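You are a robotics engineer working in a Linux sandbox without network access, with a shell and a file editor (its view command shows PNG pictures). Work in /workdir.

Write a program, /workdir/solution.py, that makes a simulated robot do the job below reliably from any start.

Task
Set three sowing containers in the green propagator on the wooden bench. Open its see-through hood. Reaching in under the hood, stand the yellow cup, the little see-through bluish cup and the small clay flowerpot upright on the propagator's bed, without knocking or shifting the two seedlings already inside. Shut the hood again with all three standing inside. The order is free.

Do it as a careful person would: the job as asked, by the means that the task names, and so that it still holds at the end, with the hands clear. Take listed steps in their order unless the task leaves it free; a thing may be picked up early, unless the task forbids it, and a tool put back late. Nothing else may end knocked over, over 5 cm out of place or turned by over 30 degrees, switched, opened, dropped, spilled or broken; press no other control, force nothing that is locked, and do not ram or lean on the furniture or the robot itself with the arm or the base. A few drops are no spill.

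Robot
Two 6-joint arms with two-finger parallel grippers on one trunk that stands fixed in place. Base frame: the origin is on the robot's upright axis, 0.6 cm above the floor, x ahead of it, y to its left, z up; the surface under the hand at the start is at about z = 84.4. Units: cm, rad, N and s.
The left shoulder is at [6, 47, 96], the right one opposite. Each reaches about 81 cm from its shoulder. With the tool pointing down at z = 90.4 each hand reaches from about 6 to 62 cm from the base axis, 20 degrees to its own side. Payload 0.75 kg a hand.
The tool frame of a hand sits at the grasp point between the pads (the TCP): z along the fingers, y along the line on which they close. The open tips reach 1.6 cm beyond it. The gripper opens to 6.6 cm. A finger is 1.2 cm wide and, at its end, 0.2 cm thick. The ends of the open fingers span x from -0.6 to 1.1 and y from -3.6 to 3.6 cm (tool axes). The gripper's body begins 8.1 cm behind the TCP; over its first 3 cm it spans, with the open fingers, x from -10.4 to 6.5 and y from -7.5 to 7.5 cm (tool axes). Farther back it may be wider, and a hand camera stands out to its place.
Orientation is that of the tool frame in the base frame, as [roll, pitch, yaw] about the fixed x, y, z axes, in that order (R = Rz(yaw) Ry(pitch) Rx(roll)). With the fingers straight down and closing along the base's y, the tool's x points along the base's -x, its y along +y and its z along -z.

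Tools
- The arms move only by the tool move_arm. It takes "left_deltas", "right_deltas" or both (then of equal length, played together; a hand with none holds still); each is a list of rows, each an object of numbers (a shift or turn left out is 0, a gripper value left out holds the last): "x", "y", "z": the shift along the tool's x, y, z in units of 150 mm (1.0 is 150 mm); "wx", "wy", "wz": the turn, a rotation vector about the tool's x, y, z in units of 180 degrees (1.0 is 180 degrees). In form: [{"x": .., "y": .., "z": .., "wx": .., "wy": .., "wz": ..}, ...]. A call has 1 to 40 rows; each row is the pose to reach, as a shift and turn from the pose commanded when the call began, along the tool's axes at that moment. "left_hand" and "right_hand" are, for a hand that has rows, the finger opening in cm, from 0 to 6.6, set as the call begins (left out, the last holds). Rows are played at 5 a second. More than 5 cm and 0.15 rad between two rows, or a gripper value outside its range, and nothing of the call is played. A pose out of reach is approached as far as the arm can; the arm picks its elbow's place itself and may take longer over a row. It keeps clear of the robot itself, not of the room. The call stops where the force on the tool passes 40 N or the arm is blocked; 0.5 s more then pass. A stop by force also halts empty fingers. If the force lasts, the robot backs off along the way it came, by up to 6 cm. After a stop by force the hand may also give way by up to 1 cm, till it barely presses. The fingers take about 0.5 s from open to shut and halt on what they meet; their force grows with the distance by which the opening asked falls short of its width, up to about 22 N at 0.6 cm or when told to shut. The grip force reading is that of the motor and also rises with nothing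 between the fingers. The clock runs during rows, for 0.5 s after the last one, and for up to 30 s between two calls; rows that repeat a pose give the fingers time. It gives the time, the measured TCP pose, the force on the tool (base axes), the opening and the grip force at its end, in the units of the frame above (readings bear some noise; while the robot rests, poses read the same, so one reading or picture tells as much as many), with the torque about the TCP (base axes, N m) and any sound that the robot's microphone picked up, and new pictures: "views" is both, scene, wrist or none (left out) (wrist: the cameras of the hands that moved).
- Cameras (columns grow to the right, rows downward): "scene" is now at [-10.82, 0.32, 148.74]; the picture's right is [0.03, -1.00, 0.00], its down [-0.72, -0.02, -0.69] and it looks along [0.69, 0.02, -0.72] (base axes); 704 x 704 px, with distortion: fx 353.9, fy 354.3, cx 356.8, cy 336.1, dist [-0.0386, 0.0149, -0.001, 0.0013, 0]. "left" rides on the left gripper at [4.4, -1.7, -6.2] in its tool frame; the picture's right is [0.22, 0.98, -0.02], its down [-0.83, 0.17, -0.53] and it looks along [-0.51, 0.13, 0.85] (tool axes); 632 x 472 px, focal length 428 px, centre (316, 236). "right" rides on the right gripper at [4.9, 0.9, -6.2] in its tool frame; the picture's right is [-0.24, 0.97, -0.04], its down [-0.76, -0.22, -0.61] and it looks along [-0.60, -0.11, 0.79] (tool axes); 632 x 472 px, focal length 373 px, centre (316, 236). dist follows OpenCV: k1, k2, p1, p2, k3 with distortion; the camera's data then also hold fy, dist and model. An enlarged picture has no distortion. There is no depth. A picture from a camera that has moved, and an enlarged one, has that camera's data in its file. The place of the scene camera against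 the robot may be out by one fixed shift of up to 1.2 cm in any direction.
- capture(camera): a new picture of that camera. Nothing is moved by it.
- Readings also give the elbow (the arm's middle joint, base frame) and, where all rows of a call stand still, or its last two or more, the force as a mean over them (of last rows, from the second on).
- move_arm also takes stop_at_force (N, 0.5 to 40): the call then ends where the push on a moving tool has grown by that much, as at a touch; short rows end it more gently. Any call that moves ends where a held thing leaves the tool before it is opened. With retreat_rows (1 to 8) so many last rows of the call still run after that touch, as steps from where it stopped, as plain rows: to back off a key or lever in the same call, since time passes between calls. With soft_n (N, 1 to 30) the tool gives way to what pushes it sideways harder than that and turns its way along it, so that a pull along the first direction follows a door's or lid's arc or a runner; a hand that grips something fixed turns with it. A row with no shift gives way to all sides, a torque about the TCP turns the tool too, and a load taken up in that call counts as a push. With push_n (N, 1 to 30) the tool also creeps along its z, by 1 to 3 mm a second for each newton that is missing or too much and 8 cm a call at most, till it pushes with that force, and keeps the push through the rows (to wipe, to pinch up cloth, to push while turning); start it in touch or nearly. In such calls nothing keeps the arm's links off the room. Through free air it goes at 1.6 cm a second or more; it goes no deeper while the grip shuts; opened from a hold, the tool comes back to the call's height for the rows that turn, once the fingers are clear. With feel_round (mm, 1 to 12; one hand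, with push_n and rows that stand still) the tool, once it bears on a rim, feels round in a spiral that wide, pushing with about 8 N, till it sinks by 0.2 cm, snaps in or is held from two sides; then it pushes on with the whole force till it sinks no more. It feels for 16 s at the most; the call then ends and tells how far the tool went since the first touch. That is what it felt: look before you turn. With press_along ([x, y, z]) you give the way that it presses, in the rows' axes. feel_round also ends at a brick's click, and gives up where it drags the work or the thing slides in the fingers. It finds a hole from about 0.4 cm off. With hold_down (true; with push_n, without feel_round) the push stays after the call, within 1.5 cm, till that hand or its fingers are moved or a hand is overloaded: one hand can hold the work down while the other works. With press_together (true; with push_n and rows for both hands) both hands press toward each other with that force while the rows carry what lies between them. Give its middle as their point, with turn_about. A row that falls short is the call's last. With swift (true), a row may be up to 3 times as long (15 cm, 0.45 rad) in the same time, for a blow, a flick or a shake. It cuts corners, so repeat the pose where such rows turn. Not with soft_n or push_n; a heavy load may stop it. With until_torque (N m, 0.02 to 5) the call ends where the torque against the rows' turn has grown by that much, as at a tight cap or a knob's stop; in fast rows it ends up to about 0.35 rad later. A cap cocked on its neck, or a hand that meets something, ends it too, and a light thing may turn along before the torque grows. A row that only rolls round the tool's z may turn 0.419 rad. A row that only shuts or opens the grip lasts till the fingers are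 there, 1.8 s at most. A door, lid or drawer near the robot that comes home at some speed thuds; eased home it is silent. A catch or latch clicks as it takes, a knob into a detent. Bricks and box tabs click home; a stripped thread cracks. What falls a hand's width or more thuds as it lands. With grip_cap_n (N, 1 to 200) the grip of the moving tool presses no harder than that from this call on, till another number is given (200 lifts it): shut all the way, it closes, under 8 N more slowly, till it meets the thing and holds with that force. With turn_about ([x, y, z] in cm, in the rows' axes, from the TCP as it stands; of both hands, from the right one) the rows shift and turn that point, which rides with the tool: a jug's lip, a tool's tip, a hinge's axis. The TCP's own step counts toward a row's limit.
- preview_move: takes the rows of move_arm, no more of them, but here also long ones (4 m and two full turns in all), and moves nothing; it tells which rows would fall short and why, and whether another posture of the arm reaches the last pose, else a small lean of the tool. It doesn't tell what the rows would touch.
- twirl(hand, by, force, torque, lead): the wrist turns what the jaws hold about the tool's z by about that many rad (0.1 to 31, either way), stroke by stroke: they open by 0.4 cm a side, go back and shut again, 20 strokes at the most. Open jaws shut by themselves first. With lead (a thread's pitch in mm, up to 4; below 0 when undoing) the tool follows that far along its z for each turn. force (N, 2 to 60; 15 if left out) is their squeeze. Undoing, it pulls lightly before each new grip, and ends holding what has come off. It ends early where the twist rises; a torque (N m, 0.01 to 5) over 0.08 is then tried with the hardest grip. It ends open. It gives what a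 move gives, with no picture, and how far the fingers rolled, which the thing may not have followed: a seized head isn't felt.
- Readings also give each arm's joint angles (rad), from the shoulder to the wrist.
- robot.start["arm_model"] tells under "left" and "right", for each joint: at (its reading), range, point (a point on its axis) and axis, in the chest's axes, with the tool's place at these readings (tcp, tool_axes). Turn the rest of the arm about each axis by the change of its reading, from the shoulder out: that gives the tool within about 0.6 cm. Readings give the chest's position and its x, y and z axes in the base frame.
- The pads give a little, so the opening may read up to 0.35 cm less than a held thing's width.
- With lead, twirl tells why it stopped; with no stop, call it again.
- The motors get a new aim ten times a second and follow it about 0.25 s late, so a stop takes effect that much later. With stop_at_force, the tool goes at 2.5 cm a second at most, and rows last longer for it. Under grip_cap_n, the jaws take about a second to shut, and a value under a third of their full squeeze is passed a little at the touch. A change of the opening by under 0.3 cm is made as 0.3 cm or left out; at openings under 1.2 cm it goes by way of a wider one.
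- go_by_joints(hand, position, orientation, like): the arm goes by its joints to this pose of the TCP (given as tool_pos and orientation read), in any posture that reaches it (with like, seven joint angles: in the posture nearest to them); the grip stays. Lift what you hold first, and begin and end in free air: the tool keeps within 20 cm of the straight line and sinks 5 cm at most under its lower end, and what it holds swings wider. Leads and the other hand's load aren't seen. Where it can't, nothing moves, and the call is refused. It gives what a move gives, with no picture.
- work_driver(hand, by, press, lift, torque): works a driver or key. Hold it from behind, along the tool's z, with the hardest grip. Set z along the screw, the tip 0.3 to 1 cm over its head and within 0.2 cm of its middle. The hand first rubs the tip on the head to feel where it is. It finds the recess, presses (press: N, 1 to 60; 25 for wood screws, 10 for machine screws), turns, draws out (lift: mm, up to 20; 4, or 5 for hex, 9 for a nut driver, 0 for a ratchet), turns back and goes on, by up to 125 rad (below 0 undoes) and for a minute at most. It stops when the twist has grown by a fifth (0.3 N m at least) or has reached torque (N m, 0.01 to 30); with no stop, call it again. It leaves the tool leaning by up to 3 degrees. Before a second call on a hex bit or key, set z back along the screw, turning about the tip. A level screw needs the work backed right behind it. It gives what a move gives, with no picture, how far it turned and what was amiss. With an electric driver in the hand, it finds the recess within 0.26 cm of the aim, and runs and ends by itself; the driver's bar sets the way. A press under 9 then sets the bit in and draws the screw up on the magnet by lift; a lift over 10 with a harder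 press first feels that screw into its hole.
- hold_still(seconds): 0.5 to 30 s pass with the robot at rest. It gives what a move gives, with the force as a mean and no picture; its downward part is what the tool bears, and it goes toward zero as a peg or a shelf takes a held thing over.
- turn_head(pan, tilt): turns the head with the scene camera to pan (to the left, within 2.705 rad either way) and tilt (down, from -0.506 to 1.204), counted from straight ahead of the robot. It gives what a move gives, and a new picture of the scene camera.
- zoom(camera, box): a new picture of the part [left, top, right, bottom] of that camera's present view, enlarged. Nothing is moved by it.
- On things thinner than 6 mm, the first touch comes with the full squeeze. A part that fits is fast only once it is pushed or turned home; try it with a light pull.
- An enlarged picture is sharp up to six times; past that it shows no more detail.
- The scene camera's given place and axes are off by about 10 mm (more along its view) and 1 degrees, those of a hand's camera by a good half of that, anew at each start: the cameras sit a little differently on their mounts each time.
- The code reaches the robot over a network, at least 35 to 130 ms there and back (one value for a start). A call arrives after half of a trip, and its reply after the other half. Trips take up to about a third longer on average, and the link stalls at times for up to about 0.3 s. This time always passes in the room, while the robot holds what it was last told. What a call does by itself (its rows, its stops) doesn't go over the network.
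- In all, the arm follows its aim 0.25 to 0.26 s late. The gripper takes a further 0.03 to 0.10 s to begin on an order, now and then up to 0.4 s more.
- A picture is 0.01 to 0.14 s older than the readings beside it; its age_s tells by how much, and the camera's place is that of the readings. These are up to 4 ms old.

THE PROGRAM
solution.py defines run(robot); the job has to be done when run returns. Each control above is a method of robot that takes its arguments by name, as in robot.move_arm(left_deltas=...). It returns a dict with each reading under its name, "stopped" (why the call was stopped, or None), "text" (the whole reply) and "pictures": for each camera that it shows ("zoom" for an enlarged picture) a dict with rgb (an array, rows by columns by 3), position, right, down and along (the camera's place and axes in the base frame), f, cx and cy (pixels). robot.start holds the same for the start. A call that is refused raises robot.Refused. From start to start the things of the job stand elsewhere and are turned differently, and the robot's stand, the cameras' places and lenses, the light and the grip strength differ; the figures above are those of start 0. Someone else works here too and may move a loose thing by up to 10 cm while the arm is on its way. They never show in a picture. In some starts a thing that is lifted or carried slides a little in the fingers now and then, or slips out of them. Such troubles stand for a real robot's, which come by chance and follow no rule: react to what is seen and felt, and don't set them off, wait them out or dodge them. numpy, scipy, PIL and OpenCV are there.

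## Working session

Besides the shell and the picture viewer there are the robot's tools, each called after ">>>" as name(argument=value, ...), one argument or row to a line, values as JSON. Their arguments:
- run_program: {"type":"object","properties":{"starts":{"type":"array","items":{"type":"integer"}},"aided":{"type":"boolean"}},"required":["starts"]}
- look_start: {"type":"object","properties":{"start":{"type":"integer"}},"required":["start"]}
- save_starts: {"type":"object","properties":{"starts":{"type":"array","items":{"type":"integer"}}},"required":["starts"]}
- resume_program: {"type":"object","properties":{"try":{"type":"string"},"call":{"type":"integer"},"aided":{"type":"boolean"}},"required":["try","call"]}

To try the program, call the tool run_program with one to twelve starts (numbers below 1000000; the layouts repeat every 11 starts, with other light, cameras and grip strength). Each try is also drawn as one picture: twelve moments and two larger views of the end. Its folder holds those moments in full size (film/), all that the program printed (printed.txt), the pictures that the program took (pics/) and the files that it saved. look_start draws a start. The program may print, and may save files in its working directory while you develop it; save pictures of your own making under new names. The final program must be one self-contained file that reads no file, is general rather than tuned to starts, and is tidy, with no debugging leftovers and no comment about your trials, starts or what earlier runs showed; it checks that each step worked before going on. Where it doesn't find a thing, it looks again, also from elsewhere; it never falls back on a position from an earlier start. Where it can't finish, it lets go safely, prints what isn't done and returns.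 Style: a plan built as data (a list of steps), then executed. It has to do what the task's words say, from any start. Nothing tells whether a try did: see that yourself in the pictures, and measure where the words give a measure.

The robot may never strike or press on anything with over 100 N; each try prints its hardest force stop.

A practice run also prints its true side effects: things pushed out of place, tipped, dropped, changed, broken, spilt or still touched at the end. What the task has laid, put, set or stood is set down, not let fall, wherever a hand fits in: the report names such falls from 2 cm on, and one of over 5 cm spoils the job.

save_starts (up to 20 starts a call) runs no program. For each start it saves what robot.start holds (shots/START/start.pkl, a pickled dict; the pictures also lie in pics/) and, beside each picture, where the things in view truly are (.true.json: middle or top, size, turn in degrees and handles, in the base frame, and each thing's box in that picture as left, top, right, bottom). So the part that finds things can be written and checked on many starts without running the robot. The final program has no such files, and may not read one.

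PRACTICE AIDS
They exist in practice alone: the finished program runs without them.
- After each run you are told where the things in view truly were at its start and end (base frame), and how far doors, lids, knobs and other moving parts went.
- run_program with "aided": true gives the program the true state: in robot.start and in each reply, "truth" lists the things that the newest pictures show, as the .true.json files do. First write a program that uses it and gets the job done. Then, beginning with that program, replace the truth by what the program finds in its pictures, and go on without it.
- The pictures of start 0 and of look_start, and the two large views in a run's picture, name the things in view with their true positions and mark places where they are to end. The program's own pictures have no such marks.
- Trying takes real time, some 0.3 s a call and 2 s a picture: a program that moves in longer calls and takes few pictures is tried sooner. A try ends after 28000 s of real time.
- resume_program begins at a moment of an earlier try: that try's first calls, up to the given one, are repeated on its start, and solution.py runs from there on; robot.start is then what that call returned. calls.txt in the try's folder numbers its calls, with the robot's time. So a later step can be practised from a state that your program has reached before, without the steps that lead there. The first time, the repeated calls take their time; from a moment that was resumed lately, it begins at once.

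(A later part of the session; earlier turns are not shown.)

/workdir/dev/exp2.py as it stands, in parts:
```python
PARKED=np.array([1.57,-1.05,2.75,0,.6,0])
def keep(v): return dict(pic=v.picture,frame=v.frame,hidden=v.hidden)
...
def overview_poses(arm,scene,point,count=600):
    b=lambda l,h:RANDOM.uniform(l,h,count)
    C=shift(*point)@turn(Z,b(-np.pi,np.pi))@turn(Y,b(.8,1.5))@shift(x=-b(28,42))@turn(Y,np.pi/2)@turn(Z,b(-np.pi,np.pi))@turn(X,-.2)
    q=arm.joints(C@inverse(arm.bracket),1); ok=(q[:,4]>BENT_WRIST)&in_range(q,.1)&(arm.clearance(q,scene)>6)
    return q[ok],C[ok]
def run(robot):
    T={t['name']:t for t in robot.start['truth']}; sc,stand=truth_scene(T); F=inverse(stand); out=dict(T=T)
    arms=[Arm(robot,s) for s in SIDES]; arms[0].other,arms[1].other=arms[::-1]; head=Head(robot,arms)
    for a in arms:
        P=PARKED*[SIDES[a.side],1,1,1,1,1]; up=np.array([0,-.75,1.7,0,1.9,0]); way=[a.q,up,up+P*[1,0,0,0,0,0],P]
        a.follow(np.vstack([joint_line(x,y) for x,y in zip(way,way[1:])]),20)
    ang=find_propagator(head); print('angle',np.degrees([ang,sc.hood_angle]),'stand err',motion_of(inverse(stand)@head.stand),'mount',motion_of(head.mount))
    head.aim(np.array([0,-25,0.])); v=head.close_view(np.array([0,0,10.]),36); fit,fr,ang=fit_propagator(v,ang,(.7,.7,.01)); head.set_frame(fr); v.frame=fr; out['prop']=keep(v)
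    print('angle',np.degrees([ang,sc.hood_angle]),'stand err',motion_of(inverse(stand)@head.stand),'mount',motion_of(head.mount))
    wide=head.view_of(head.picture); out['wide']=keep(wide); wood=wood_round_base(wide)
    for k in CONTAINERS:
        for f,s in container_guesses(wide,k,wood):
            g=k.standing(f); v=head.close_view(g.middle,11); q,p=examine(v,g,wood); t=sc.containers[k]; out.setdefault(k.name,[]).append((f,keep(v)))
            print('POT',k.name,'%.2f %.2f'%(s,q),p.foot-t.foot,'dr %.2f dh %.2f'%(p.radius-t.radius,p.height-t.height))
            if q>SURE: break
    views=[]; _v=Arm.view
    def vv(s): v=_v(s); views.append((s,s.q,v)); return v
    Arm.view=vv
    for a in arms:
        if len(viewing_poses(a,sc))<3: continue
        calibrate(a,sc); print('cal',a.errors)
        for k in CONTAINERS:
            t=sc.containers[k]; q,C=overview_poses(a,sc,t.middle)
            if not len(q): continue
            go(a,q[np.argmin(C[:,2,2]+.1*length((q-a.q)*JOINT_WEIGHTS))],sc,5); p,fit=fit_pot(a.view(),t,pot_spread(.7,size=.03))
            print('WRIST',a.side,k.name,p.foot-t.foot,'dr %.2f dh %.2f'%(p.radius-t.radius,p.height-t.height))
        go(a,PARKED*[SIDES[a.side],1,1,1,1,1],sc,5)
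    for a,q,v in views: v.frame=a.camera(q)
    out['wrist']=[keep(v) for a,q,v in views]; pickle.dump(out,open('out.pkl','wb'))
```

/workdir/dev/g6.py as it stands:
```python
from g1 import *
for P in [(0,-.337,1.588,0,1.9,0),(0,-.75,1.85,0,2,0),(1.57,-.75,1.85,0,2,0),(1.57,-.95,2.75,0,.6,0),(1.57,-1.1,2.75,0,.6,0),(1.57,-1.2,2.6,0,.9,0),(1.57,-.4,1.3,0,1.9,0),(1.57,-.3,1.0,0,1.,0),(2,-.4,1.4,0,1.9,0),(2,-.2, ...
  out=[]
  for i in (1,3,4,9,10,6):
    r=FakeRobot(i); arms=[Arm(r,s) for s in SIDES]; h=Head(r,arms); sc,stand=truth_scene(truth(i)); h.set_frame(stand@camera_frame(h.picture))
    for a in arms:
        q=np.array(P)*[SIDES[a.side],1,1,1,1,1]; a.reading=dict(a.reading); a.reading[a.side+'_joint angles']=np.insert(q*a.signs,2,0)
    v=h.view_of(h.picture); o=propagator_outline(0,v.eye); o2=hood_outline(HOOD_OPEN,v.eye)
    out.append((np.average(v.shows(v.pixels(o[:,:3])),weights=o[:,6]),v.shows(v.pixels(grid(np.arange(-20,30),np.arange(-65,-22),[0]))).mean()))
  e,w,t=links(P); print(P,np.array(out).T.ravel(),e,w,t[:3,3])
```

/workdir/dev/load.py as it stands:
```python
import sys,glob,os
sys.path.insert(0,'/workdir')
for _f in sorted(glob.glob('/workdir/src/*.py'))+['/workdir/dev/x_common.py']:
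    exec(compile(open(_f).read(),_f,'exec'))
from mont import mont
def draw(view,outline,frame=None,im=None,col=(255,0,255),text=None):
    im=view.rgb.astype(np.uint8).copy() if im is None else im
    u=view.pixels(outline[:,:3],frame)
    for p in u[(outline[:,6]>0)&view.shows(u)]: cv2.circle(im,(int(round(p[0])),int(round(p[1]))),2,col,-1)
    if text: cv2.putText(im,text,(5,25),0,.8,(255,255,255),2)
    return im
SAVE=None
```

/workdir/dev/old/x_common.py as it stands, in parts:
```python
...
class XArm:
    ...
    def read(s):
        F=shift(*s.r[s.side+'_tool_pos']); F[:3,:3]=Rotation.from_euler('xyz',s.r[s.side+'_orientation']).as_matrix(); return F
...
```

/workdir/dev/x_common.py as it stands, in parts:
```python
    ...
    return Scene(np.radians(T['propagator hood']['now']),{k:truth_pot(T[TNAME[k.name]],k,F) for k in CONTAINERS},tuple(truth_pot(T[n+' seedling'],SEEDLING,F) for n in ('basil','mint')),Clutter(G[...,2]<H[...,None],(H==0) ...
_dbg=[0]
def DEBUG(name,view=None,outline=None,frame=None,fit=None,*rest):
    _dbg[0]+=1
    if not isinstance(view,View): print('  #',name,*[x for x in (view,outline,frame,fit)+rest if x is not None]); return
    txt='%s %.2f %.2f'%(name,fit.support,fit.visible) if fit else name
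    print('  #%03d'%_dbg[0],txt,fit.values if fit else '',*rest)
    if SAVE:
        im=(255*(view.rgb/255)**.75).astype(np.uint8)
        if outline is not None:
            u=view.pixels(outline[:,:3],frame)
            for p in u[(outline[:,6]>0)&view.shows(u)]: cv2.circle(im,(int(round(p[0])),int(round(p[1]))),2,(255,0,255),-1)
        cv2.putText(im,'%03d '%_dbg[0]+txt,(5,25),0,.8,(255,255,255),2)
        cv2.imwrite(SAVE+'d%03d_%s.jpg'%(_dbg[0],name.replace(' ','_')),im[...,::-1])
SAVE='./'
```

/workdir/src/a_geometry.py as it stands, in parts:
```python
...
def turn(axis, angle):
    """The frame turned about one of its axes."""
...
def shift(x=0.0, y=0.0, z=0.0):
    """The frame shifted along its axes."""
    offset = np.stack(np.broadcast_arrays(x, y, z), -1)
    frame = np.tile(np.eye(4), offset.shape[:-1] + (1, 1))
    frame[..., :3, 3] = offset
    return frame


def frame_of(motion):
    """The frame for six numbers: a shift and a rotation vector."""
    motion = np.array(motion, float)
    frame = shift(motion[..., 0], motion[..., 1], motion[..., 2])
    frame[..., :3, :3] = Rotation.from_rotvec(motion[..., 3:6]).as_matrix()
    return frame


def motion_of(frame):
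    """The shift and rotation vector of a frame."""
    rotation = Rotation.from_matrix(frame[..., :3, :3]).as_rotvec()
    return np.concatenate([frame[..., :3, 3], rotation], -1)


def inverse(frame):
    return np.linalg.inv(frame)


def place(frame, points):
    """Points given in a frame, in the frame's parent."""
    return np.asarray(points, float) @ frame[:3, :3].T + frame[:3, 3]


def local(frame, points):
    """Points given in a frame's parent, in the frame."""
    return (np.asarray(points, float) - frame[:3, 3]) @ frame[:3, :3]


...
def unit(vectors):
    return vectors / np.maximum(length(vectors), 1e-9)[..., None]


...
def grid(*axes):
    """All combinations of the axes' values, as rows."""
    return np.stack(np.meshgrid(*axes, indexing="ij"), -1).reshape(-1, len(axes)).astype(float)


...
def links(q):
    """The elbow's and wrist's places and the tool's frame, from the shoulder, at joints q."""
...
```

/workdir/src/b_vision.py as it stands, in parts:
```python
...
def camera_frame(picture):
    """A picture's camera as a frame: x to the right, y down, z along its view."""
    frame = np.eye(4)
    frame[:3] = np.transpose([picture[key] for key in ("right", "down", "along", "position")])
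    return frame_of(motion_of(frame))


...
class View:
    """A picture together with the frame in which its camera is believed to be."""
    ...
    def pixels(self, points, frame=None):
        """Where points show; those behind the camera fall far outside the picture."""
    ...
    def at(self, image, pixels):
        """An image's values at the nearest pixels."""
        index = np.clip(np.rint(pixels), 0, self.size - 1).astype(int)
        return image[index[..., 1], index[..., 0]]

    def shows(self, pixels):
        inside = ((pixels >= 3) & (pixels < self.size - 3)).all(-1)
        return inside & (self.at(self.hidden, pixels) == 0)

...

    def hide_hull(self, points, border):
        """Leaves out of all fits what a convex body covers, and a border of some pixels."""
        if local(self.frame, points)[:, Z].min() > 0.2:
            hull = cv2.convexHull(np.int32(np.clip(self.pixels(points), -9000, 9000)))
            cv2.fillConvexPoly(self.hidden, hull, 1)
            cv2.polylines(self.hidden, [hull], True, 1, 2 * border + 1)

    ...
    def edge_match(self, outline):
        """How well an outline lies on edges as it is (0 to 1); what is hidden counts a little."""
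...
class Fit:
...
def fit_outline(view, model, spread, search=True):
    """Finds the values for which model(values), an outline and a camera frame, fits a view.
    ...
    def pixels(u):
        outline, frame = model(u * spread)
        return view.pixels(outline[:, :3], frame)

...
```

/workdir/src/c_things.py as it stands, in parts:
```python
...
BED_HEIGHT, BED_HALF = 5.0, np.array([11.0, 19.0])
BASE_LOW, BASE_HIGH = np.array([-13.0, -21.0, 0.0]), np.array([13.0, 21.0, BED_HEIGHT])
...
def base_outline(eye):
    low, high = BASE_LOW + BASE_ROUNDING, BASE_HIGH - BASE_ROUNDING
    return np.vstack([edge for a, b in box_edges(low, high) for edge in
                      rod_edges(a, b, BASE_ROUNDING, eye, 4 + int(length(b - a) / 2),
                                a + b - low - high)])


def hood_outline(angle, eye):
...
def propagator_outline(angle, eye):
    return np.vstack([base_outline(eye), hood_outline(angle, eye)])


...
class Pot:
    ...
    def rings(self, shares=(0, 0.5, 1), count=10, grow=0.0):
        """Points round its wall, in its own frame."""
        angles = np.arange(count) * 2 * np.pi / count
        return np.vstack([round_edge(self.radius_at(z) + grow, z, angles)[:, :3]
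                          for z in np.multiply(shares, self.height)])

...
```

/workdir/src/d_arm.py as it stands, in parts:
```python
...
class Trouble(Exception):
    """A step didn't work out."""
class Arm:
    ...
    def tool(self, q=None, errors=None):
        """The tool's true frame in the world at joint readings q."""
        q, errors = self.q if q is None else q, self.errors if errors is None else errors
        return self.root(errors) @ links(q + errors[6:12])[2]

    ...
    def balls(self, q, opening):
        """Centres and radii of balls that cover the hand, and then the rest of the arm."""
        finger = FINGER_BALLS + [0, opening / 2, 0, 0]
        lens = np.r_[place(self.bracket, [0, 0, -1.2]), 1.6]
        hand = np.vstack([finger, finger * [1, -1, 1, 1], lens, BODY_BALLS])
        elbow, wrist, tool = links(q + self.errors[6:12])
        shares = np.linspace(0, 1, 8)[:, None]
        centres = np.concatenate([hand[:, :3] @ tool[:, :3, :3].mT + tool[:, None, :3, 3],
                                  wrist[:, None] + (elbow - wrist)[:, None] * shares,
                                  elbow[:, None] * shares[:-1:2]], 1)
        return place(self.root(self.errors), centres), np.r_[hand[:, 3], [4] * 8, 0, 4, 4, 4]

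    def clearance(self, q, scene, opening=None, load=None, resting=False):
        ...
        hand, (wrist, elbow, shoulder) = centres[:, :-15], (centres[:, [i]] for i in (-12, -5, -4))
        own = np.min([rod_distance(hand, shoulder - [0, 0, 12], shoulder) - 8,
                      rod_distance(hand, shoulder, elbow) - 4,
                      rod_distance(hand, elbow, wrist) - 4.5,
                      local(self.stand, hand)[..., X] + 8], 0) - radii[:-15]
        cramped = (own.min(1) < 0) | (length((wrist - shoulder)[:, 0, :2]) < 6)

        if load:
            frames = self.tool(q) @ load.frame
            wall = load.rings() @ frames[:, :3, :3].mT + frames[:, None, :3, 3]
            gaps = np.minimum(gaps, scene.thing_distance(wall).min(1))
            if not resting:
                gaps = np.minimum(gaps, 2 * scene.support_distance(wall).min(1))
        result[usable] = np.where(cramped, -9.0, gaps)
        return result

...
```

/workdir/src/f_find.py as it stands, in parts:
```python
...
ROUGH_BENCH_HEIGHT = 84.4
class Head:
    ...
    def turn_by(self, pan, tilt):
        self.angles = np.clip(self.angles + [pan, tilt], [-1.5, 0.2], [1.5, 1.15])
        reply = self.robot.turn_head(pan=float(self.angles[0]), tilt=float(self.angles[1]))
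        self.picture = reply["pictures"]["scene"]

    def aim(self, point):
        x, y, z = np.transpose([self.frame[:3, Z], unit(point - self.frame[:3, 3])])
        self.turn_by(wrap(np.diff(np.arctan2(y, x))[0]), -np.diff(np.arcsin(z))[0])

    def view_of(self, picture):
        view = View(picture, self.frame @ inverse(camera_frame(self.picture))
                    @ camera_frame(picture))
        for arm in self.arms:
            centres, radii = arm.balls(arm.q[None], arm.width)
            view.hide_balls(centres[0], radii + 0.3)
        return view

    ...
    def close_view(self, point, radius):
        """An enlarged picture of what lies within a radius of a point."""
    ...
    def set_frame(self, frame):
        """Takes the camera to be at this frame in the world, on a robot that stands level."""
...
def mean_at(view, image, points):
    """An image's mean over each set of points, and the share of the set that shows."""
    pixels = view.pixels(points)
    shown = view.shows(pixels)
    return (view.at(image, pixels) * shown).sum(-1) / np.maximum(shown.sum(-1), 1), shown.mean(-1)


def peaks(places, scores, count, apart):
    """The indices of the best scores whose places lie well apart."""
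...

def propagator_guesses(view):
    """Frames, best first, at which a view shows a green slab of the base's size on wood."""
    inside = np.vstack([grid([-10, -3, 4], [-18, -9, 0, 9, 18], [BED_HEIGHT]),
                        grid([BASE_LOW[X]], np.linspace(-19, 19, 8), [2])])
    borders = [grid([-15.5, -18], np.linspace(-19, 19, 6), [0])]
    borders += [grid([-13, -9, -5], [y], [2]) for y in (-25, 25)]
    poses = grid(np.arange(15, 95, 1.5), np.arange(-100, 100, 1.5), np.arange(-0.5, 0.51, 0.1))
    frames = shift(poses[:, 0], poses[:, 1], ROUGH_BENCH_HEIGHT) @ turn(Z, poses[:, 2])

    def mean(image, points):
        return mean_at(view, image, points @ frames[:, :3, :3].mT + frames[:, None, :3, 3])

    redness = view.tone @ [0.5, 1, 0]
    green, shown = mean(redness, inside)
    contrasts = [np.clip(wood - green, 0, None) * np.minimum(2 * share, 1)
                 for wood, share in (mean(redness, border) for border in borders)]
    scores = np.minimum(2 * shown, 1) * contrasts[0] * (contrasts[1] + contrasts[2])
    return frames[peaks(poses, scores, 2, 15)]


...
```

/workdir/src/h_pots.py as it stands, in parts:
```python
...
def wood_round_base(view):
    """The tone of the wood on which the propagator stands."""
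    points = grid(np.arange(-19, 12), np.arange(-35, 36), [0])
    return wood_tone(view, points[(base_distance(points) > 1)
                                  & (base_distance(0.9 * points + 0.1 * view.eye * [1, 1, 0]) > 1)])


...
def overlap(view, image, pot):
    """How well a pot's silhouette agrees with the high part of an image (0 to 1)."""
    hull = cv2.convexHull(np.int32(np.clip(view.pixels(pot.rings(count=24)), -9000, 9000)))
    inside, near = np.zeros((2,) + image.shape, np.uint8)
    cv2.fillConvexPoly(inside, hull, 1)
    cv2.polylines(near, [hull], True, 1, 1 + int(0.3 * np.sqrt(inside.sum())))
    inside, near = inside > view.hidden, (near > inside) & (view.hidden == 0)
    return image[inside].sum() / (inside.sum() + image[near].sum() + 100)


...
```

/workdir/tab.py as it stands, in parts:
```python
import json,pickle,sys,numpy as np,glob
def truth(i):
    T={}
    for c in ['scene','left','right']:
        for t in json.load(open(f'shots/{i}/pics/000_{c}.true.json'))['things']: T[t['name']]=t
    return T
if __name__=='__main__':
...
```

View /workdir/pics/m.png

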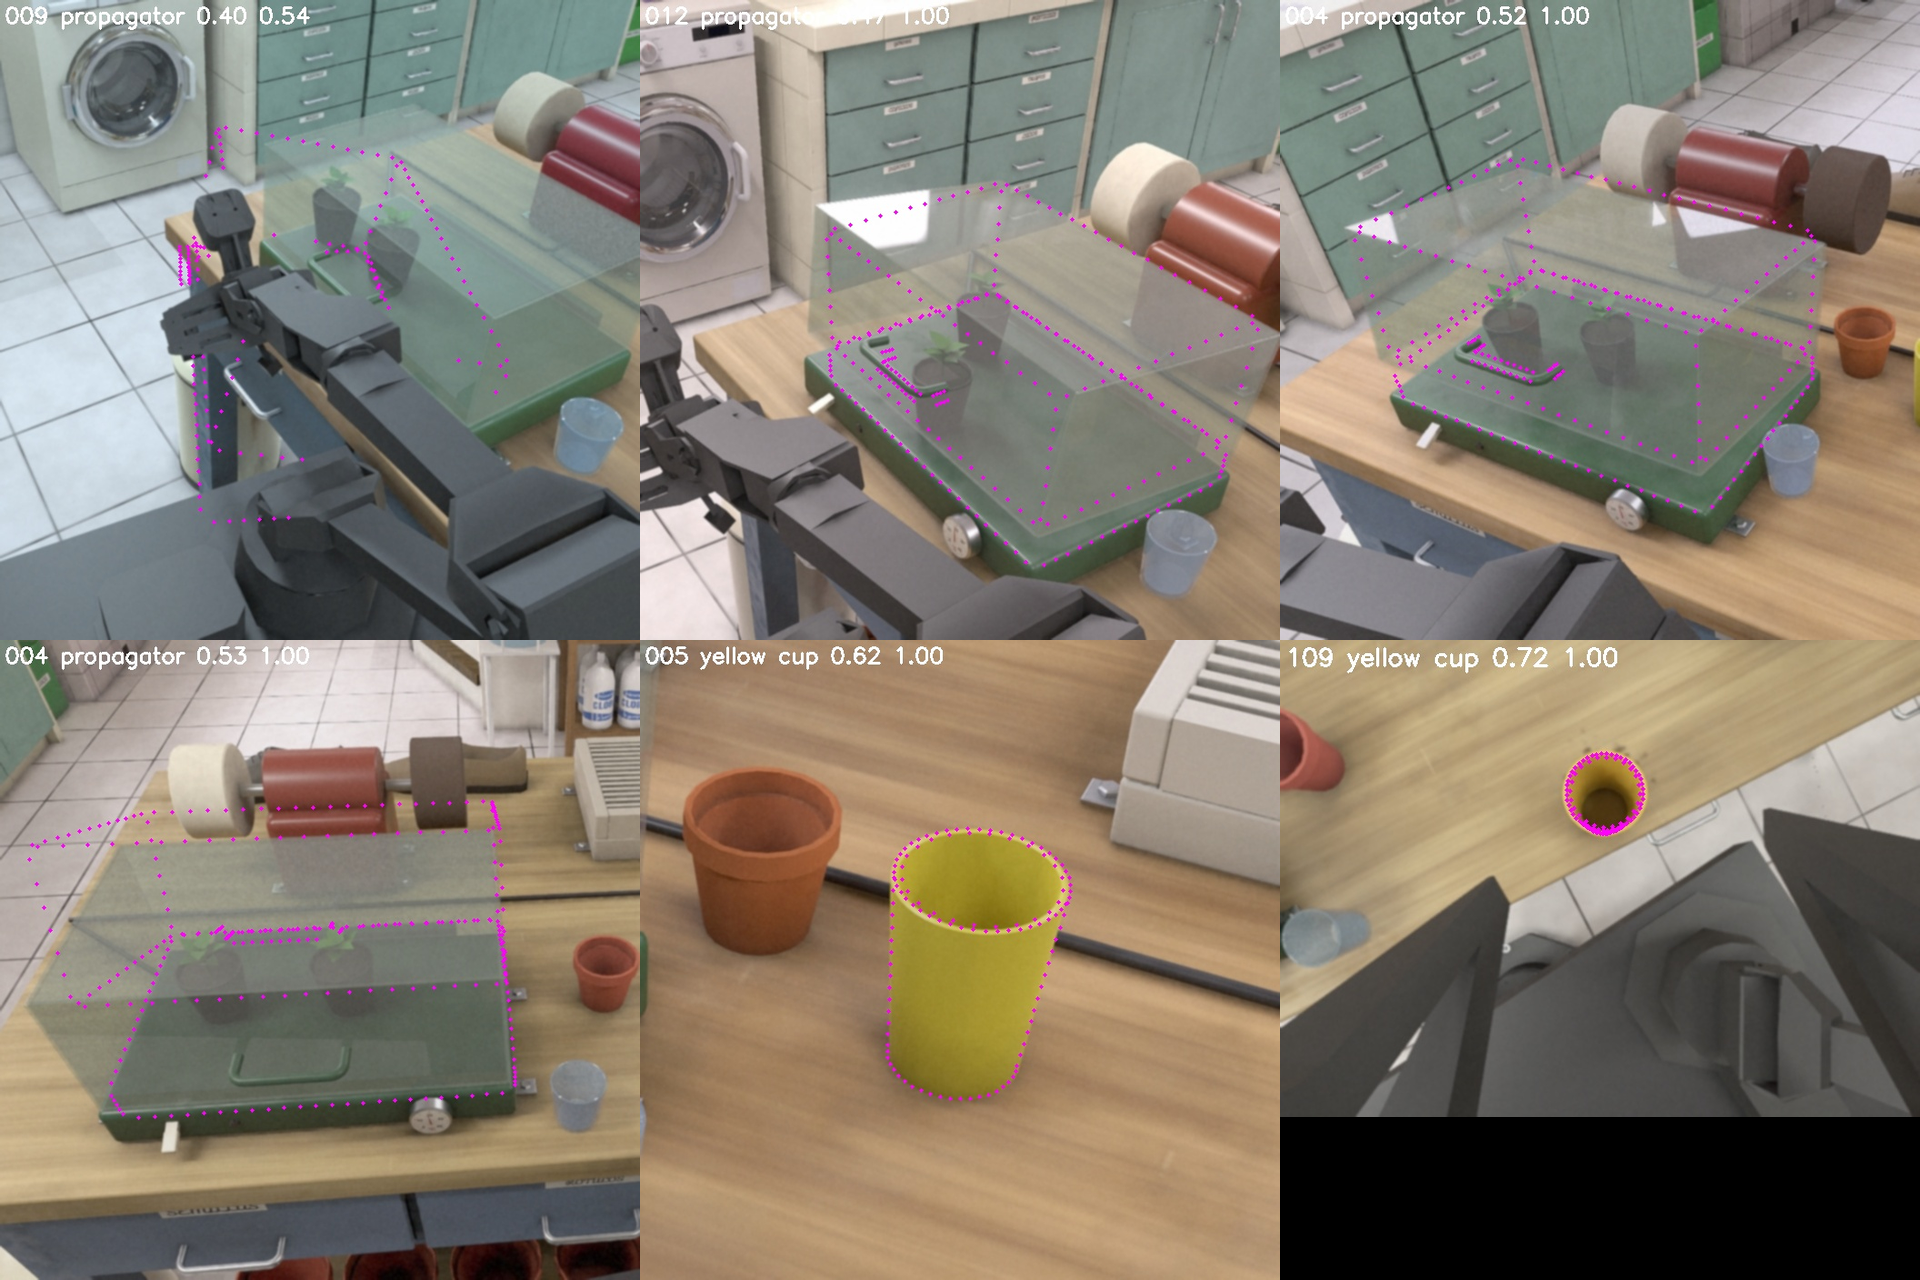

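```bash
cd /workdir && sed -i 's/^for P in .*/for P in [(1.57,.3,1.2,0,1.6,0),(1.75,.15,1.3,0,1.7,0),(1.75,.15,1.5,0,1.6,0),(1.75,0,1.5,0,1.7,0),(1.9,0,1.5,0,1.7,0),(1.9,.1,1.5,0,1.7,0)]:/' dev/g6.py && python3 dev/g6.py; cat > dev/g7.py <<'EOF'
from g1 import *
def un(d):
    v=View(d['pic'],d['frame']); v.hidden=d['hidden']; return v
if __name__=='__main__':
  for s in (3,7):
    o=pickle.load(open(f'runs/011_start{s}/out.pkl','rb')); w=un(o['wide']); wood=wood_round_base(w); print(wood, wood_round_base(un(o['prop'])))
    f,d=o['yellow cup'][0]; v=un(d); print(v.tone[400,370],v.tone[650,100],d['pic']['cx'],d['pic']['f'],d['pic']['along'],o['wide']['pic']['along'])
EOF
python3 dev/g7.py
```

```text
(1.57, 0.3, 1.2, 0, 1.6, 0) [0.89 1.   1.   1.   1.   1.   1.   1.   1.   1.   1.   1.  ] [ 0.01 14.56 26.9 ] [ 0.04 44.48 29.02] [ 0.04 45.31  9.06]
(1.75, 0.15, 1.3, 0, 1.7, 0) [0.88 1.   1.   1.   1.   1.   1.   1.   1.   1.   1.   1.  ] [-1.85 10.21 28.77] [-7.16 39.51 32.39] [-7.13 39.35 12.41]
(1.75, 0.15, 1.5, 0, 1.6, 0) [0.88 1.   1.   1.   1.   1.   1.   1.   1.   1.   1.   1.  ] [-1.85 10.21 28.77] [-7.18 39.63 26.4 ] [-6.79 37.51  6.54]
(1.75, 0, 1.5, 0, 1.7, 0) [0.76 1.   1.   1.   1.   1.   1.   1.   1.   1.   1.   1.  ] [-1.06  5.86 30.  ] [-6.4  35.31 32.12] [-6.19 34.16 12.18]
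(1.9, 0, 1.5, 0, 1.7, 0) [0.81 1.   1.   1.   1.   1.   1.   1.   1.   1.   1.   1.  ] [-1.93  5.64 30.  ] [-11.6   33.95  32.12] [-11.22  32.85  12.18]
(1.9, 0.1, 1.5, 0, 1.7, 0) [0.89 1.   1.   1.   1.   1.   1.   1.   1.   1.   1.   1.  ] [-2.88  8.44 29.25] [-12.58  36.82  28.38] [-11.56  33.84   8.65]
[3.65 0.32 0.32] [3.72 0.32 0.33]
[3.52 0.2  1.1 ] [3.71 0.35 0.39] -30.7 2365.9 [ 0.68  0.25 -0.69] [ 0.68  0.25 -0.69]
[3.62 0.23 0.36] [3.63 0.24 0.36]
[3.42 0.33 0.99] [3.3  0.07 0.04] -446.0 1689.0 [ 0.68 -0.15 -0.71] [ 0.68 -0.15 -0.71]
```

```bash
cd /workdir && python3 - <<'EOF'
p='/workdir/src/h_pots.py'; s=open(p).read()
s=s.replace("hull = cv2.convexHull(np.int32(np.clip(view.pixels(pot.rings(count=24)), -9000, 9000)))","hull = view.hull(place(pot.frame, pot.rings(count=24)))")
open(p,'w').write(s)
p='/workdir/src/b_vision.py'; s=open(p).read()
s=s.replace('''    def hide_hull(self''','''    def hull(self, points):
        return cv2.convexHull(np.int32(np.clip(self.pixels(points), -9000, 9000)))

    def hide_hull(self''').replace("hull = cv2.convexHull(np.int32(np.clip(self.pixels(points), -9000, 9000)))","hull = self.hull(points)")
open(p,'w').write(s)
p='/workdir/src/f_find.py'; s=open(p).read()
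s=s[:s.index('def propagator_guesses')]+'''def redness_at(view, frames, points):
    """For each frame, how light and red a view is at its points, and the share that shows."""
    return mean_at(view, view.tone @ [0.5, 1, 0], spread_over(frames, points))


def propagator_guesses(view):
    """Frames, best first, at which a view shows a green slab of the base's size on wood."""
    inside = np.vstack([grid([-10, -3, 4], [-18, -9, 0, 9, 18], [BED_HEIGHT]),
                        grid([BASE_LOW[X]], np.linspace(-19, 19, 8), [2])])
    borders = [grid([-15, -17], np.linspace(-19, 19, 6), [0])]
    borders += [grid([-13, -9, -5], [y], [2]) for y in (-25, 25)]
    poses = grid(np.arange(15, 95, 1.5), np.arange(-100, 100, 1.5), np.arange(-0.5, 0.51, 0.1))
    frames = shift(poses[:, 0], poses[:, 1], ROUGH_BENCH_HEIGHT) @ turn(Z, poses[:, 2])
    green, shown = redness_at(view, frames, inside)
    front, right, left = [np.maximum(wood - green, 0) * np.minimum(2 * share, 1) for wood, share
                          in (redness_at(view, frames, border) for border in borders)]
    return frames[peaks(poses, np.minimum(2 * shown, 1) * front * (right + left), 2, 15)]


def base_offset(view):
    """The small shift and turn at which the base's silhouette best parts green from wood."""
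    outline = base_outline(view.eye)
    points, along = outline[outline[:, 6] > 0, :3], outline[outline[:, 6] > 0, 3:6]
    outward = unit(np.cross(along, view.eye - points))
    outward *= np.sign((outward * (points - [0, 0, BED_HEIGHT / 2])).sum(1))[:, None]
    poses = grid(*[np.arange(-7, 7.1, 0.5)] * 2, np.arange(-0.21, 0.22, 0.03))
    frames = shift(poses[:, 0], poses[:, 1]) @ turn(Z, poses[:, 2])
    redness = view.tone @ [0.5, 1, 0]
    outer, inner = (view.pixels(spread_over(frames, points + k * outward)) for k in (0.7, -0.7))
    steps = np.clip(view.at(redness, outer) - view.at(redness, inner), 0, 0.4)
    return frames[np.argmax((steps * view.shows(outer) * view.shows(inner)).sum(1))]


def hood_angle_guess(view):
    """The hood's angle at which its outline lies nearest to the edges in a view."""
    angles = np.radians(np.arange(0, 51))
    return angles[np.argmax([view.edge_match(hood_outline(a, view.eye)) for a in angles])]


def fit_propagator(view, angle, looseness=1.0):
    """The fit of the propagator's outline, the camera's frame and the hood's angle.

    With no angle, the base alone is fitted.
    """
    def model(values):
        frame = shift(*values[6] * unit(view.eye)) @ frame_of(values[:6]) @ view.frame
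        if angle is None:
            return base_outline(view.eye), frame
        return propagator_outline(angle + values[7], view.eye), frame

    spread = np.r_[looseness * np.array([0.4, 0.4, 0.4, 0.015, 0.015, 0.03, 2.0]), 0.03]
    fit = fit_outline(view, model, spread, search=angle is not None)
    DEBUG('propagator', view, *model(fit.values), fit)
    return fit, model(fit.values)[1], (angle or 0) + fit.values[7]


def find_propagator(head):
    """Makes the propagator's frame the world's, and returns the hood's angle."""
    for pan in (0, 0.4, -0.8, -0.4, 1.6):
        head.set_frame(camera_frame(head.picture))
        head.turn_by(pan, 0)
        for guess in propagator_guesses(head.view_of(head.picture)):
            head.set_frame(inverse(guess) @ camera_frame(head.picture))
            head.aim(np.array([0, -20, 0]))
            view = head.close_view(np.array([0, 0, 10]), 36)
            view.frame = inverse(base_offset(view)) @ view.frame
            view.frame = fit_propagator(view, None)[1]
            for _ in range(2):
                fit, view.frame, angle = fit_propagator(view, hood_angle_guess(view))
            if fit.support > 0.5 and fit.visible > 0.6:
                head.set_frame(view.frame)
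                return angle
    raise Trouble("the propagator is nowhere to be seen")


def measure_hood(head):
    view = head.close_view(np.array([0, 0, 14]), 36)
    fit, _, angle = fit_propagator(view, hood_angle_guess(view), 0.2)
    if fit.support < 0.4:
        raise Trouble("the hood can't be made out")
    return angle


'''
open(p,'w').write(s)
p='/workdir/src/a_geometry.py'; s=open(p).read()
s=s.replace('''def local(frame''','''def spread_over(frames, points):
    """The same points given in each of a stack of frames, in the frames' parent."""
    return points @ frames[..., :3, :3].mT + frames[..., None, :3, 3]


def local(frame''')
open(p,'w').write(s)
p='/workdir/src/d_arm.py'; s=open(p).read()
s=s.replace("hand[:, :3] @ tool[:, :3, :3].mT + tool[:, None, :3, 3]","spread_over(tool, hand[:, :3])")
s=s.replace("""            frames = self.tool(q) @ load.frame
            wall = load.rings() @ frames[:, :3, :3].mT + frames[:, None, :3, 3]
""","""            wall = spread_over(self.tool(q) @ load.frame, load.rings())
""")
open(p,'w').write(s)
p='/workdir/dev/x_common.py'; s=open(p).read()
s=s.replace("_dbg=[0]\n","_dbg=[0]\ndef LOG(*a):\n    if SAVE is None: return\n    with open(SAVE+'debug.txt','a') as f: print(' '.join(map(str,a)).replace('array','').replace('np.float64',''),file=f)\n").replace("print('  #","LOG('  #")
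open(p,'w').write(s)
p='/workdir/dev/exp2.py'; s=open(p).read()
s=s.replace('print(','LOG(').replace("[1.57,-1.05,2.75,0,.6,0]","[1.75,.15,1.3,0,1.7,0]").replace("up=np.array([0,-.75,1.7,0,1.9,0])","up=np.array([0,-.6,1.35,0,1.9,0])").replace("b(.8,1.5)","b(.7,1.15)")
s=s.replace("head.aim(np.array([0,-25,0.])); v=head.close_view(np.array([0,0,10.]),36); fit,fr,ang=fit_propagator(v,ang,(.7,.7,.01)); head.set_frame(fr); v.frame=fr; out['prop']=keep(v)\n    LOG('angle',np.degrees([ang,sc.hood_angle]),'stand err',motion_of(inverse(stand)@head.stand),'mount',motion_of(head.mount))","out['prop']=keep(head.close_view(np.array([0,0,8.]),24))")
open(p,'w').write(s)
EOF
./build.sh dev/exp2.py; python3 - <<'EOF'
import sys; sys.path.insert(0,'/workdir/dev')
from load import *
for q in ([0,-.6,1.35,0,1.9,0],[0,-.65,1.5,0,1.9,0],[0,-.75,1.7,0,1.9,0]):
    e,w,t=links(q); print(e,w,t[:3,3])
EOF
```

```text
1366 solution.py
[-12.02   0.    28.12] [ 8.43  0.   50.07] [17.86  0.   32.46]
[-13.41   0.    27.49] [ 9.12  0.   47.29] [16.75  0.   28.82]
[-16.09   0.    26.01] [ 8.31  0.   43.46] [14.06  0.   24.32]
```

>>> run_program(
  starts=[1,3,7,48,2,31],
  aided=true,
)

```text
start 1: the program crashed; ended at 22 s after 9 calls; force stops 0; side effects: none; picture: runs/012_start1/film.png
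truly, at the start (base frame, cm): propagator hood middle [36.7, 74.3, 99.8], turned to -0.0 degrees (shut 0.0, open 48.0); dosing cup middle [39.0, 48.2, 87.9], turned 149.0 degrees; propagator bed top [36.9, 74.3, 89.8], turned -83.0 degrees; yellow drinking cup middle [61.7, 34.7, 89.9], turned 15.0 degrees; small clay flowerpot middle [72.4, 53.2, 88.1], turned 165.0 degrees; basil seedling middle [31.5, 89.8, 93.1], turned 83.0 degrees; mint seedling middle [33.4, 78.3, 93.1], turned -16.0 degrees; limewash pot middle [42.9, -56.9, 87.8], turned -83.0 degrees; bean seed tub middle [46.5, -37.3, 89.8], turned -83.0 degrees; label drawer middle [36.3, 44.8, 71.2], slid to 0.0 (shut 0.0, open 28.8)
truly, at the end (base frame, cm): propagator hood middle [36.7, 74.3, 99.8], turned to -0.0 degrees (shut 0.0, open 48.0); dosing cup middle [39.0, 48.2, 87.9], turned 149.0 degrees; propagator bed top [36.9, 74.3, 89.8], turned -83.0 degrees; yellow drinking cup middle [61.7, 34.7, 89.9], turned 15.0 degrees; small clay flowerpot middle [72.4, 53.2, 88.1], turned 165.0 degrees; basil seedling middle [31.5, 89.8, 93.1], turned 83.0 degrees; mint seedling middle [33.4, 78.3, 93.1], turned -16.0 degrees
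truly, parts that move: propagator hood turns from 0 (shut) to 48 (open) degrees: -0 at the start, -0 to -0 on the way, -0 at the end; label drawer slides from 0 (shut) to 288 (open) mm: 0 at the start, 0 to 0 on the way, 0 at the end; propagator switch turns from 0 (shut) to 40 (open) degrees: -0 at the start, -0 to -0 on the way, -0 at the end
Traceback (most recent call last):
  File "solution.py", line 1358, in run
    calibrate(a,sc); LOG('cal',a.errors)
    ~~~~~~~~~^^^^^^
  File "solution.py", line 1177, in calibrate
    go(arm, max(poses, key=worth), scene, 6.0)
    ~~^^^^^^^^^^^^^^^^^^^^^^^^^^^^^^^^^^^^^^^^
  File "solution.py", line 961, in go
    raise Trouble(f"there is no free way for the {arm.side} arm")
<run_path>.Trouble: there is no free way for the left arm

start 3: the program crashed; ended at 23 s after 9 calls; force stops 0; side effects: none; picture: runs/012_start3/film.png
truly, at the start (base frame, cm): propagator hood middle [53.7, 53.4, 101.4], turned to 9.4 degrees (shut 0.0, open 48.0); dosing cup middle [48.7, 29.8, 87.3], turned 108.0 degrees; propagator bed top [52.2, 53.6, 89.4], turned -96.0 degrees; yellow drinking cup middle [64.5, 17.4, 89.3], turned -166.0 degrees; small clay flowerpot middle [71.0, 28.8, 87.6], turned 165.0 degrees; basil seedling middle [52.0, 64.5, 92.5], turned 71.0 degrees; mint seedling middle [53.7, 53.2, 92.5], turned -11.0 degrees; bean seed tub middle [36.2, -57.4, 89.4], turned -96.0 degrees; sprayer vent button middle [56.3, -27.4, 106.1], slid to -0.0 (shut 0.0, open 0.5); sprayer plunger middle [61.3, -27.9, 111.5], slid to -0.0 (shut 0.0, open 10.0); propagator switch middle [39.0, 69.1, 86.7], turned to -0.0 degrees (shut 0.0, open 40.0); limewash pot middle [28.2, -75.6, 87.4], turned -96.0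 degrees; pressure sprayer middle [60.5, -28.8, 96.1], turned -96.0 degrees; flour scoop middle [55.7, -63.5, 86.4], turned -96.0 degrees
truly, at the end (base frame, cm): propagator hood middle [53.7, 53.4, 101.4], turned to 9.4 degrees (shut 0.0, open 48.0); dosing cup middle [48.7, 29.8, 87.3], turned 108.0 degrees; propagator bed top [52.2, 53.6, 89.4], turned -96.0 degrees; yellow drinking cup middle [64.5, 17.4, 89.3], turned -166.0 degrees; small clay flowerpot middle [71.0, 28.8, 87.6], turned 165.0 degrees; basil seedling middle [52.0, 64.5, 92.5], turned 71.0 degrees; mint seedling middle [53.7, 53.2, 92.5], turned -11.0 degrees
truly, parts that move: propagator hood turns from 0 (shut) to 48 (open) degrees: 9.4 at the start, 9.4 to 9.4 on the way, 9.4 at the end; sprayer vent button slides from 0 (shut) to 5 (open) mm: -0 at the start, -0 to -0 on the way, -0 at the end; sprayer plunger slides from 0 (shut) to 100 (open) mm: -0 at the start, -0 to -0 on the way, -0 at the end; propagator switch turns from 0 (shut) to 40 (open) degrees: -0 at the start, -0 to -0 on the way, -0 at the end
Traceback (most recent call last):
  File "solution.py", line 1358, in run
    calibrate(a,sc); LOG('cal',a.errors)
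    ~~~~~~~~~^^^^^^
  File "solution.py", line 1177, in calibrate
    go(arm, max(poses, key=worth), scene, 6.0)
    ~~^^^^^^^^^^^^^^^^^^^^^^^^^^^^^^^^^^^^^^^^
  File "solution.py", line 961, in go
    raise Trouble(f"there is no free way for the {arm.side} arm")
<run_path>.Trouble: there is no free way for the left arm

start 7: the program crashed; ended at 23 s after 9 calls; force stops 0; side effects: none; picture: runs/012_start7/film.png
truly, at the start (base frame, cm): propagator hood middle [50.7, 10.4, 100.9], turned to -0.0 degrees (shut 0.0, open 48.0); dosing cup middle [34.7, -15.5, 88.9], turned 46.0 degrees; propagator bed top [50.9, 10.4, 90.9], turned -96.0 degrees; yellow drinking cup middle [30.0, -47.2, 90.8], turned 122.0 degrees; small clay flowerpot middle [52.1, -23.0, 89.4], turned 68.0 degrees; basil seedling middle [53.5, 21.3, 94.0], turned -174.0 degrees; mint seedling middle [52.0, 7.3, 94.0], turned 4.0 degrees; sprayer vent button middle [37.2, -77.8, 107.6], slid to -0.0 (shut 0.0, open 0.5); sprayer plunger middle [42.2, -78.3, 113.0], slid to -0.0 (shut 0.0, open 10.0); propagator switch middle [37.7, 25.9, 88.3], turned to -0.0 degrees (shut 0.0, open 40.0); pressure sprayer middle [41.4, -79.2, 97.7], turned -96.0 degrees; sprayer thumb button middle [41.3, -87.3, 109.7], slid to -0.0 (shut 0.0, open 0.5)
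truly, at the end (base frame, cm): propagator hood middle [50.7, 10.4, 100.9], turned to -0.0 degrees (shut 0.0, open 48.0); dosing cup middle [34.7, -15.5, 88.9], turned 46.0 degrees; yellow drinking cup middle [30.0, -47.2, 90.8], turned 122.0 degrees; small clay flowerpot middle [52.1, -23.0, 89.4], turned 68.0 degrees; basil seedling middle [53.5, 21.3, 94.0], turned -174.0 degrees; mint seedling middle [52.0, 7.3, 94.0], turned 4.0 degrees; sprayer vent button middle [37.2, -77.8, 107.6], slid to -0.0 (shut 0.0, open 0.5); sprayer thumb button middle [41.3, -87.3, 109.7], slid to -0.0 (shut 0.0, open 0.5); bean seed tub middle [34.8, -100.5, 91.0], turned -96.0 degrees; sprayer plunger middle [42.2, -78.3, 113.0], slid to -0.0 (shut 0.0, open 10.0)
truly, parts that move: propagator hood turns from 0 (shut) to 48 (open) degrees: -0 at the start, -0 to -0 on the way, -0 at the end; sprayer vent button slides from 0 (shut) to 5 (open) mm: -0 at the start, -0 to -0 on the way, -0 at the end; sprayer plunger slides from 0 (shut) to 100 (open) mm: -0 at the start, -0 to -0 on the way, -0 at the end; propagator switch turns from 0 (shut) to 40 (open) degrees: -0 at the start, -0 to -0 on the way, -0 at the end; sprayer thumb button slides from 0 (shut) to 5 (open) mm: -0 at the start, -0 to -0 on the way, -0 at the end
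Traceback (most recent call last):
  File "solution.py", line 1358, in run
    calibrate(a,sc); LOG('cal',a.errors)
    ~~~~~~~~~^^^^^^
  File "solution.py", line 1177, in calibrate
    go(arm, max(poses, key=worth), scene, 6.0)
    ~~^^^^^^^^^^^^^^^^^^^^^^^^^^^^^^^^^^^^^^^^
  File "solution.py", line 961, in go
    raise Trouble(f"there is no free way for the {arm.side} arm")
<run_path>.Trouble: there is no free way for the left arm

start 48: the program crashed; ended at 23 s after 9 calls; force stops 0; side effects: none; picture: runs/012_start48/film.png
truly, at the start (base frame, cm): propagator hood middle [46.0, 68.8, 102.1], turned to 6.2 degrees (shut 0.0, open 48.0); dosing cup middle [44.9, 43.5, 88.8], turned 147.0 degrees; propagator bed top [45.1, 68.8, 90.7], turned -92.0 degrees; yellow drinking cup middle [52.3, 28.9, 90.9], turned -36.0 degrees; small clay flowerpot middle [74.3, 41.1, 89.1], turned 2.0 degrees; basil seedling middle [50.4, 79.0, 93.8], turned 12.0 degrees; mint seedling middle [38.1, 70.6, 93.8], turned -41.0 degrees; bean seed tub middle [36.9, -43.0, 90.7], turned -92.0 degrees; limewash pot middle [30.2, -61.7, 88.7], turned -92.0 degrees; sprayer thumb button middle [58.9, -20.8, 109.4], slid to -0.0 (shut 0.0, open 0.5); flour scoop middle [56.7, -47.7, 87.8], turned -92.0 degrees; limewash brush middle [51.6, -64.5, 86.4], turned -2.0 degrees; sprayer vent button middle [54.2, -11.6, 107.4], slid to -0.0 (shut 0.0, open 0.5); washer drawer middle [36.8, -42.6, 72.1], slid to 0.0 (shut 0.0, open 28.8)
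truly, at the end (base frame, cm): propagator hood middle [46.0, 68.8, 102.1], turned to 6.2 degrees (shut 0.0, open 48.0); dosing cup middle [44.9, 43.5, 88.8], turned 147.0 degrees; propagator bed top [45.1, 68.8, 90.7], turned -92.0 degrees; yellow drinking cup middle [52.3, 28.9, 90.9], turned -36.0 degrees; small clay flowerpot middle [74.3, 41.1, 89.1], turned 2.0 degrees; basil seedling middle [50.4, 79.0, 93.8], turned 12.0 degrees; mint seedling middle [38.1, 70.6, 93.8], turned -41.0 degrees; propagator switch middle [30.9, 83.4, 88.0], turned to -0.0 degrees (shut 0.0, open 40.0)
truly, parts that move: propagator hood turns from 0 (shut) to 48 (open) degrees: 6.2 at the start, 6.2 to 6.2 on the way, 6.2 at the end; sprayer thumb button slides from 0 (shut) to 5 (open) mm: -0 at the start, -0 to -0 on the way, -0 at the end; sprayer vent button slides from 0 (shut) to 5 (open) mm: -0 at the start, -0 to -0 on the way, -0 at the end; washer drawer slides from 0 (shut) to 288 (open) mm: 0 at the start, 0 to 0 on the way, 0 at the end; propagator switch turns from 0 (shut) to 40 (open) degrees: -0 at the start, -0 to -0 on the way, -0 at the end
Traceback (most recent call last):
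  File "solution.py", line 1358, in run
    calibrate(a,sc); LOG('cal',a.errors)
    ~~~~~~~~~^^^^^^
  File "solution.py", line 1177, in calibrate
    go(arm, max(poses, key=worth), scene, 6.0)
    ~~^^^^^^^^^^^^^^^^^^^^^^^^^^^^^^^^^^^^^^^^
  File "solution.py", line 961, in go
    raise Trouble(f"there is no free way for the {arm.side} arm")
<run_path>.Trouble: there is no free way for the left arm

start 2: the program crashed; ended at 22 s after 9 calls; force stops 0; side effects: none; picture: runs/012_start2/film.png
truly, at the start (base frame, cm): propagator hood middle [40.8, 11.2, 100.2], turned to -0.0 degrees (shut 0.0, open 48.0); dosing cup middle [27.2, -13.6, 88.3], turned 140.0 degrees; yellow drinking cup middle [41.7, -37.4, 90.4], turned -98.0 degrees; small clay flowerpot middle [41.2, -24.0, 88.6], turned -26.0 degrees; basil seedling middle [46.6, 13.3, 93.4], turned -19.0 degrees; mint seedling middle [33.9, 13.7, 93.4], turned -106.0 degrees; pressure sprayer middle [39.6, -74.2, 96.9], turned -91.0 degrees; propagator switch middle [26.4, 25.5, 87.5], turned to -0.0 degrees (shut 0.0, open 40.0)
truly, at the end (base frame, cm): propagator hood middle [40.8, 11.2, 100.2], turned to -0.0 degrees (shut 0.0, open 48.0); dosing cup middle [27.2, -13.6, 88.3], turned 140.0 degrees; propagator bed top [40.9, 11.2, 90.2], turned -91.0 degrees; yellow drinking cup middle [41.7, -37.4, 90.4], turned -98.0 degrees; small clay flowerpot middle [41.2, -24.0, 88.6], turned -26.0 degrees; basil seedling middle [46.6, 13.3, 93.4], turned -19.0 degrees; mint seedling middle [33.9, 13.7, 93.4], turned -106.0 degrees; sprayer vent button middle [35.3, -73.1, 106.9], slid to -0.0 (shut 0.0, open 0.5); sprayer thumb button middle [40.2, -82.2, 108.9], slid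 to -0.0 (shut 0.0, open 0.5); bean seed tub middle [34.8, -100.7, 90.2], turned -91.0 degrees; sprayer plunger middle [40.4, -73.2, 112.3], slid to -0.0 (shut 0.0, open 10.0)
truly, parts that move: propagator hood turns from 0 (shut) to 48 (open) degrees: -0 at the start, -0 to -0 on the way, -0 at the end; propagator switch turns from 0 (shut) to 40 (open) degrees: -0 at the start, -0 to -0 on the way, -0 at the end; sprayer vent button slides from 0 (shut) to 5 (open) mm: -0 at the start, -0 to -0 on the way, -0 at the end; sprayer thumb button slides from 0 (shut) to 5 (open) mm: -0 at the start, -0 to -0 on the way, -0 at the end; sprayer plunger slides from 0 (shut) to 100 (open) mm: -0 at the start, -0 to -0 on the way, -0 at the end
Traceback (most recent call last):
  File "solution.py", line 1358, in run
    calibrate(a,sc); LOG('cal',a.errors)
    ~~~~~~~~~^^^^^^
  File "solution.py", line 1177, in calibrate
    go(arm, max(poses, key=worth), scene, 6.0)
    ~~^^^^^^^^^^^^^^^^^^^^^^^^^^^^^^^^^^^^^^^^
  File "solution.py", line 961, in go
    raise Trouble(f"there is no free way for the {arm.side} arm")
<run_path>.Trouble: there is no free way for the left arm

start 31: the program crashed; ended at 22 s after 9 calls; force stops 0; side effects: none; picture: runs/012_start31/film.png
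truly, at the start (base frame, cm): propagator hood middle [51.7, 51.2, 102.3], turned to 6.8 degrees (shut 0.0, open 48.0); dosing cup middle [56.1, 25.4, 88.6], turned -24.0 degrees; propagator bed top [50.7, 51.1, 90.8], turned -86.0 degrees; yellow drinking cup middle [60.8, -6.9, 90.4], turned 19.0 degrees; small clay flowerpot middle [67.1, 16.7, 89.0], turned -45.0 degrees; basil seedling middle [44.5, 66.4, 94.0], turned 78.0 degrees; mint seedling middle [57.7, 61.8, 94.0], turned -26.0 degrees; propagator switch middle [35.1, 64.2, 88.1], turned to -0.0 degrees (shut 0.0, open 40.0); sprayer vent button middle [61.3, -28.4, 107.5], slid to -0.0 (shut 0.0, open 0.5); bean seed tub middle [53.9, -60.9, 90.8], turned -86.0 degrees; sprayer thumb button middle [66.9, -37.0, 109.5], slid to -0.0 (shut 0.0, open 0.5); sprayer plunger middle [66.3, -28.0, 112.9], slid to -0.0 (shut 0.0, open 10.0)
truly, at the end (base frame, cm): propagator hood middle [51.7, 51.2, 102.3], turned to 6.8 degrees (shut 0.0, open 48.0); dosing cup middle [56.1, 25.4, 88.6], turned -24.0 degrees; propagator bed top [50.7, 51.1, 90.8], turned -86.0 degrees; yellow drinking cup middle [60.8, -6.9, 90.4], turned 19.0 degrees; small clay flowerpot middle [67.1, 16.7, 89.0], turned -45.0 degrees; basil seedling middle [44.5, 66.4, 94.0], turned 78.0 degrees; mint seedling middle [57.7, 61.8, 94.0], turned -26.0 degrees
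truly, parts that move: propagator hood turns from 0 (shut) to 48 (open) degrees: 6.8 at the start, 6.8 to 6.8 on the way, 6.8 at the end; propagator switch turns from 0 (shut) to 40 (open) degrees: -0 at the start, -0 to -0 on the way, -0 at the end; sprayer vent button slides from 0 (shut) to 5 (open) mm: -0 at the start, -0 to -0 on the way, -0 at the end; sprayer thumb button slides from 0 (shut) to 5 (open) mm: -0 at the start, -0 to -0 on the way, -0 at the end; sprayer plunger slides from 0 (shut) to 100 (open) mm: -0 at the start, -0 to -0 on the way, -0 at the end
Traceback (most recent call last):
  File "solution.py", line 1358, in run
    calibrate(a,sc); LOG('cal',a.errors)
    ~~~~~~~~~^^^^^^
  File "solution.py", line 1177, in calibrate
    go(arm, max(poses, key=worth), scene, 6.0)
    ~~^^^^^^^^^^^^^^^^^^^^^^^^^^^^^^^^^^^^^^^^
  File "solution.py", line 961, in go
    raise Trouble(f"there is no free way for the {arm.side} arm")
<run_path>.Trouble: there is no free way for the left arm
```

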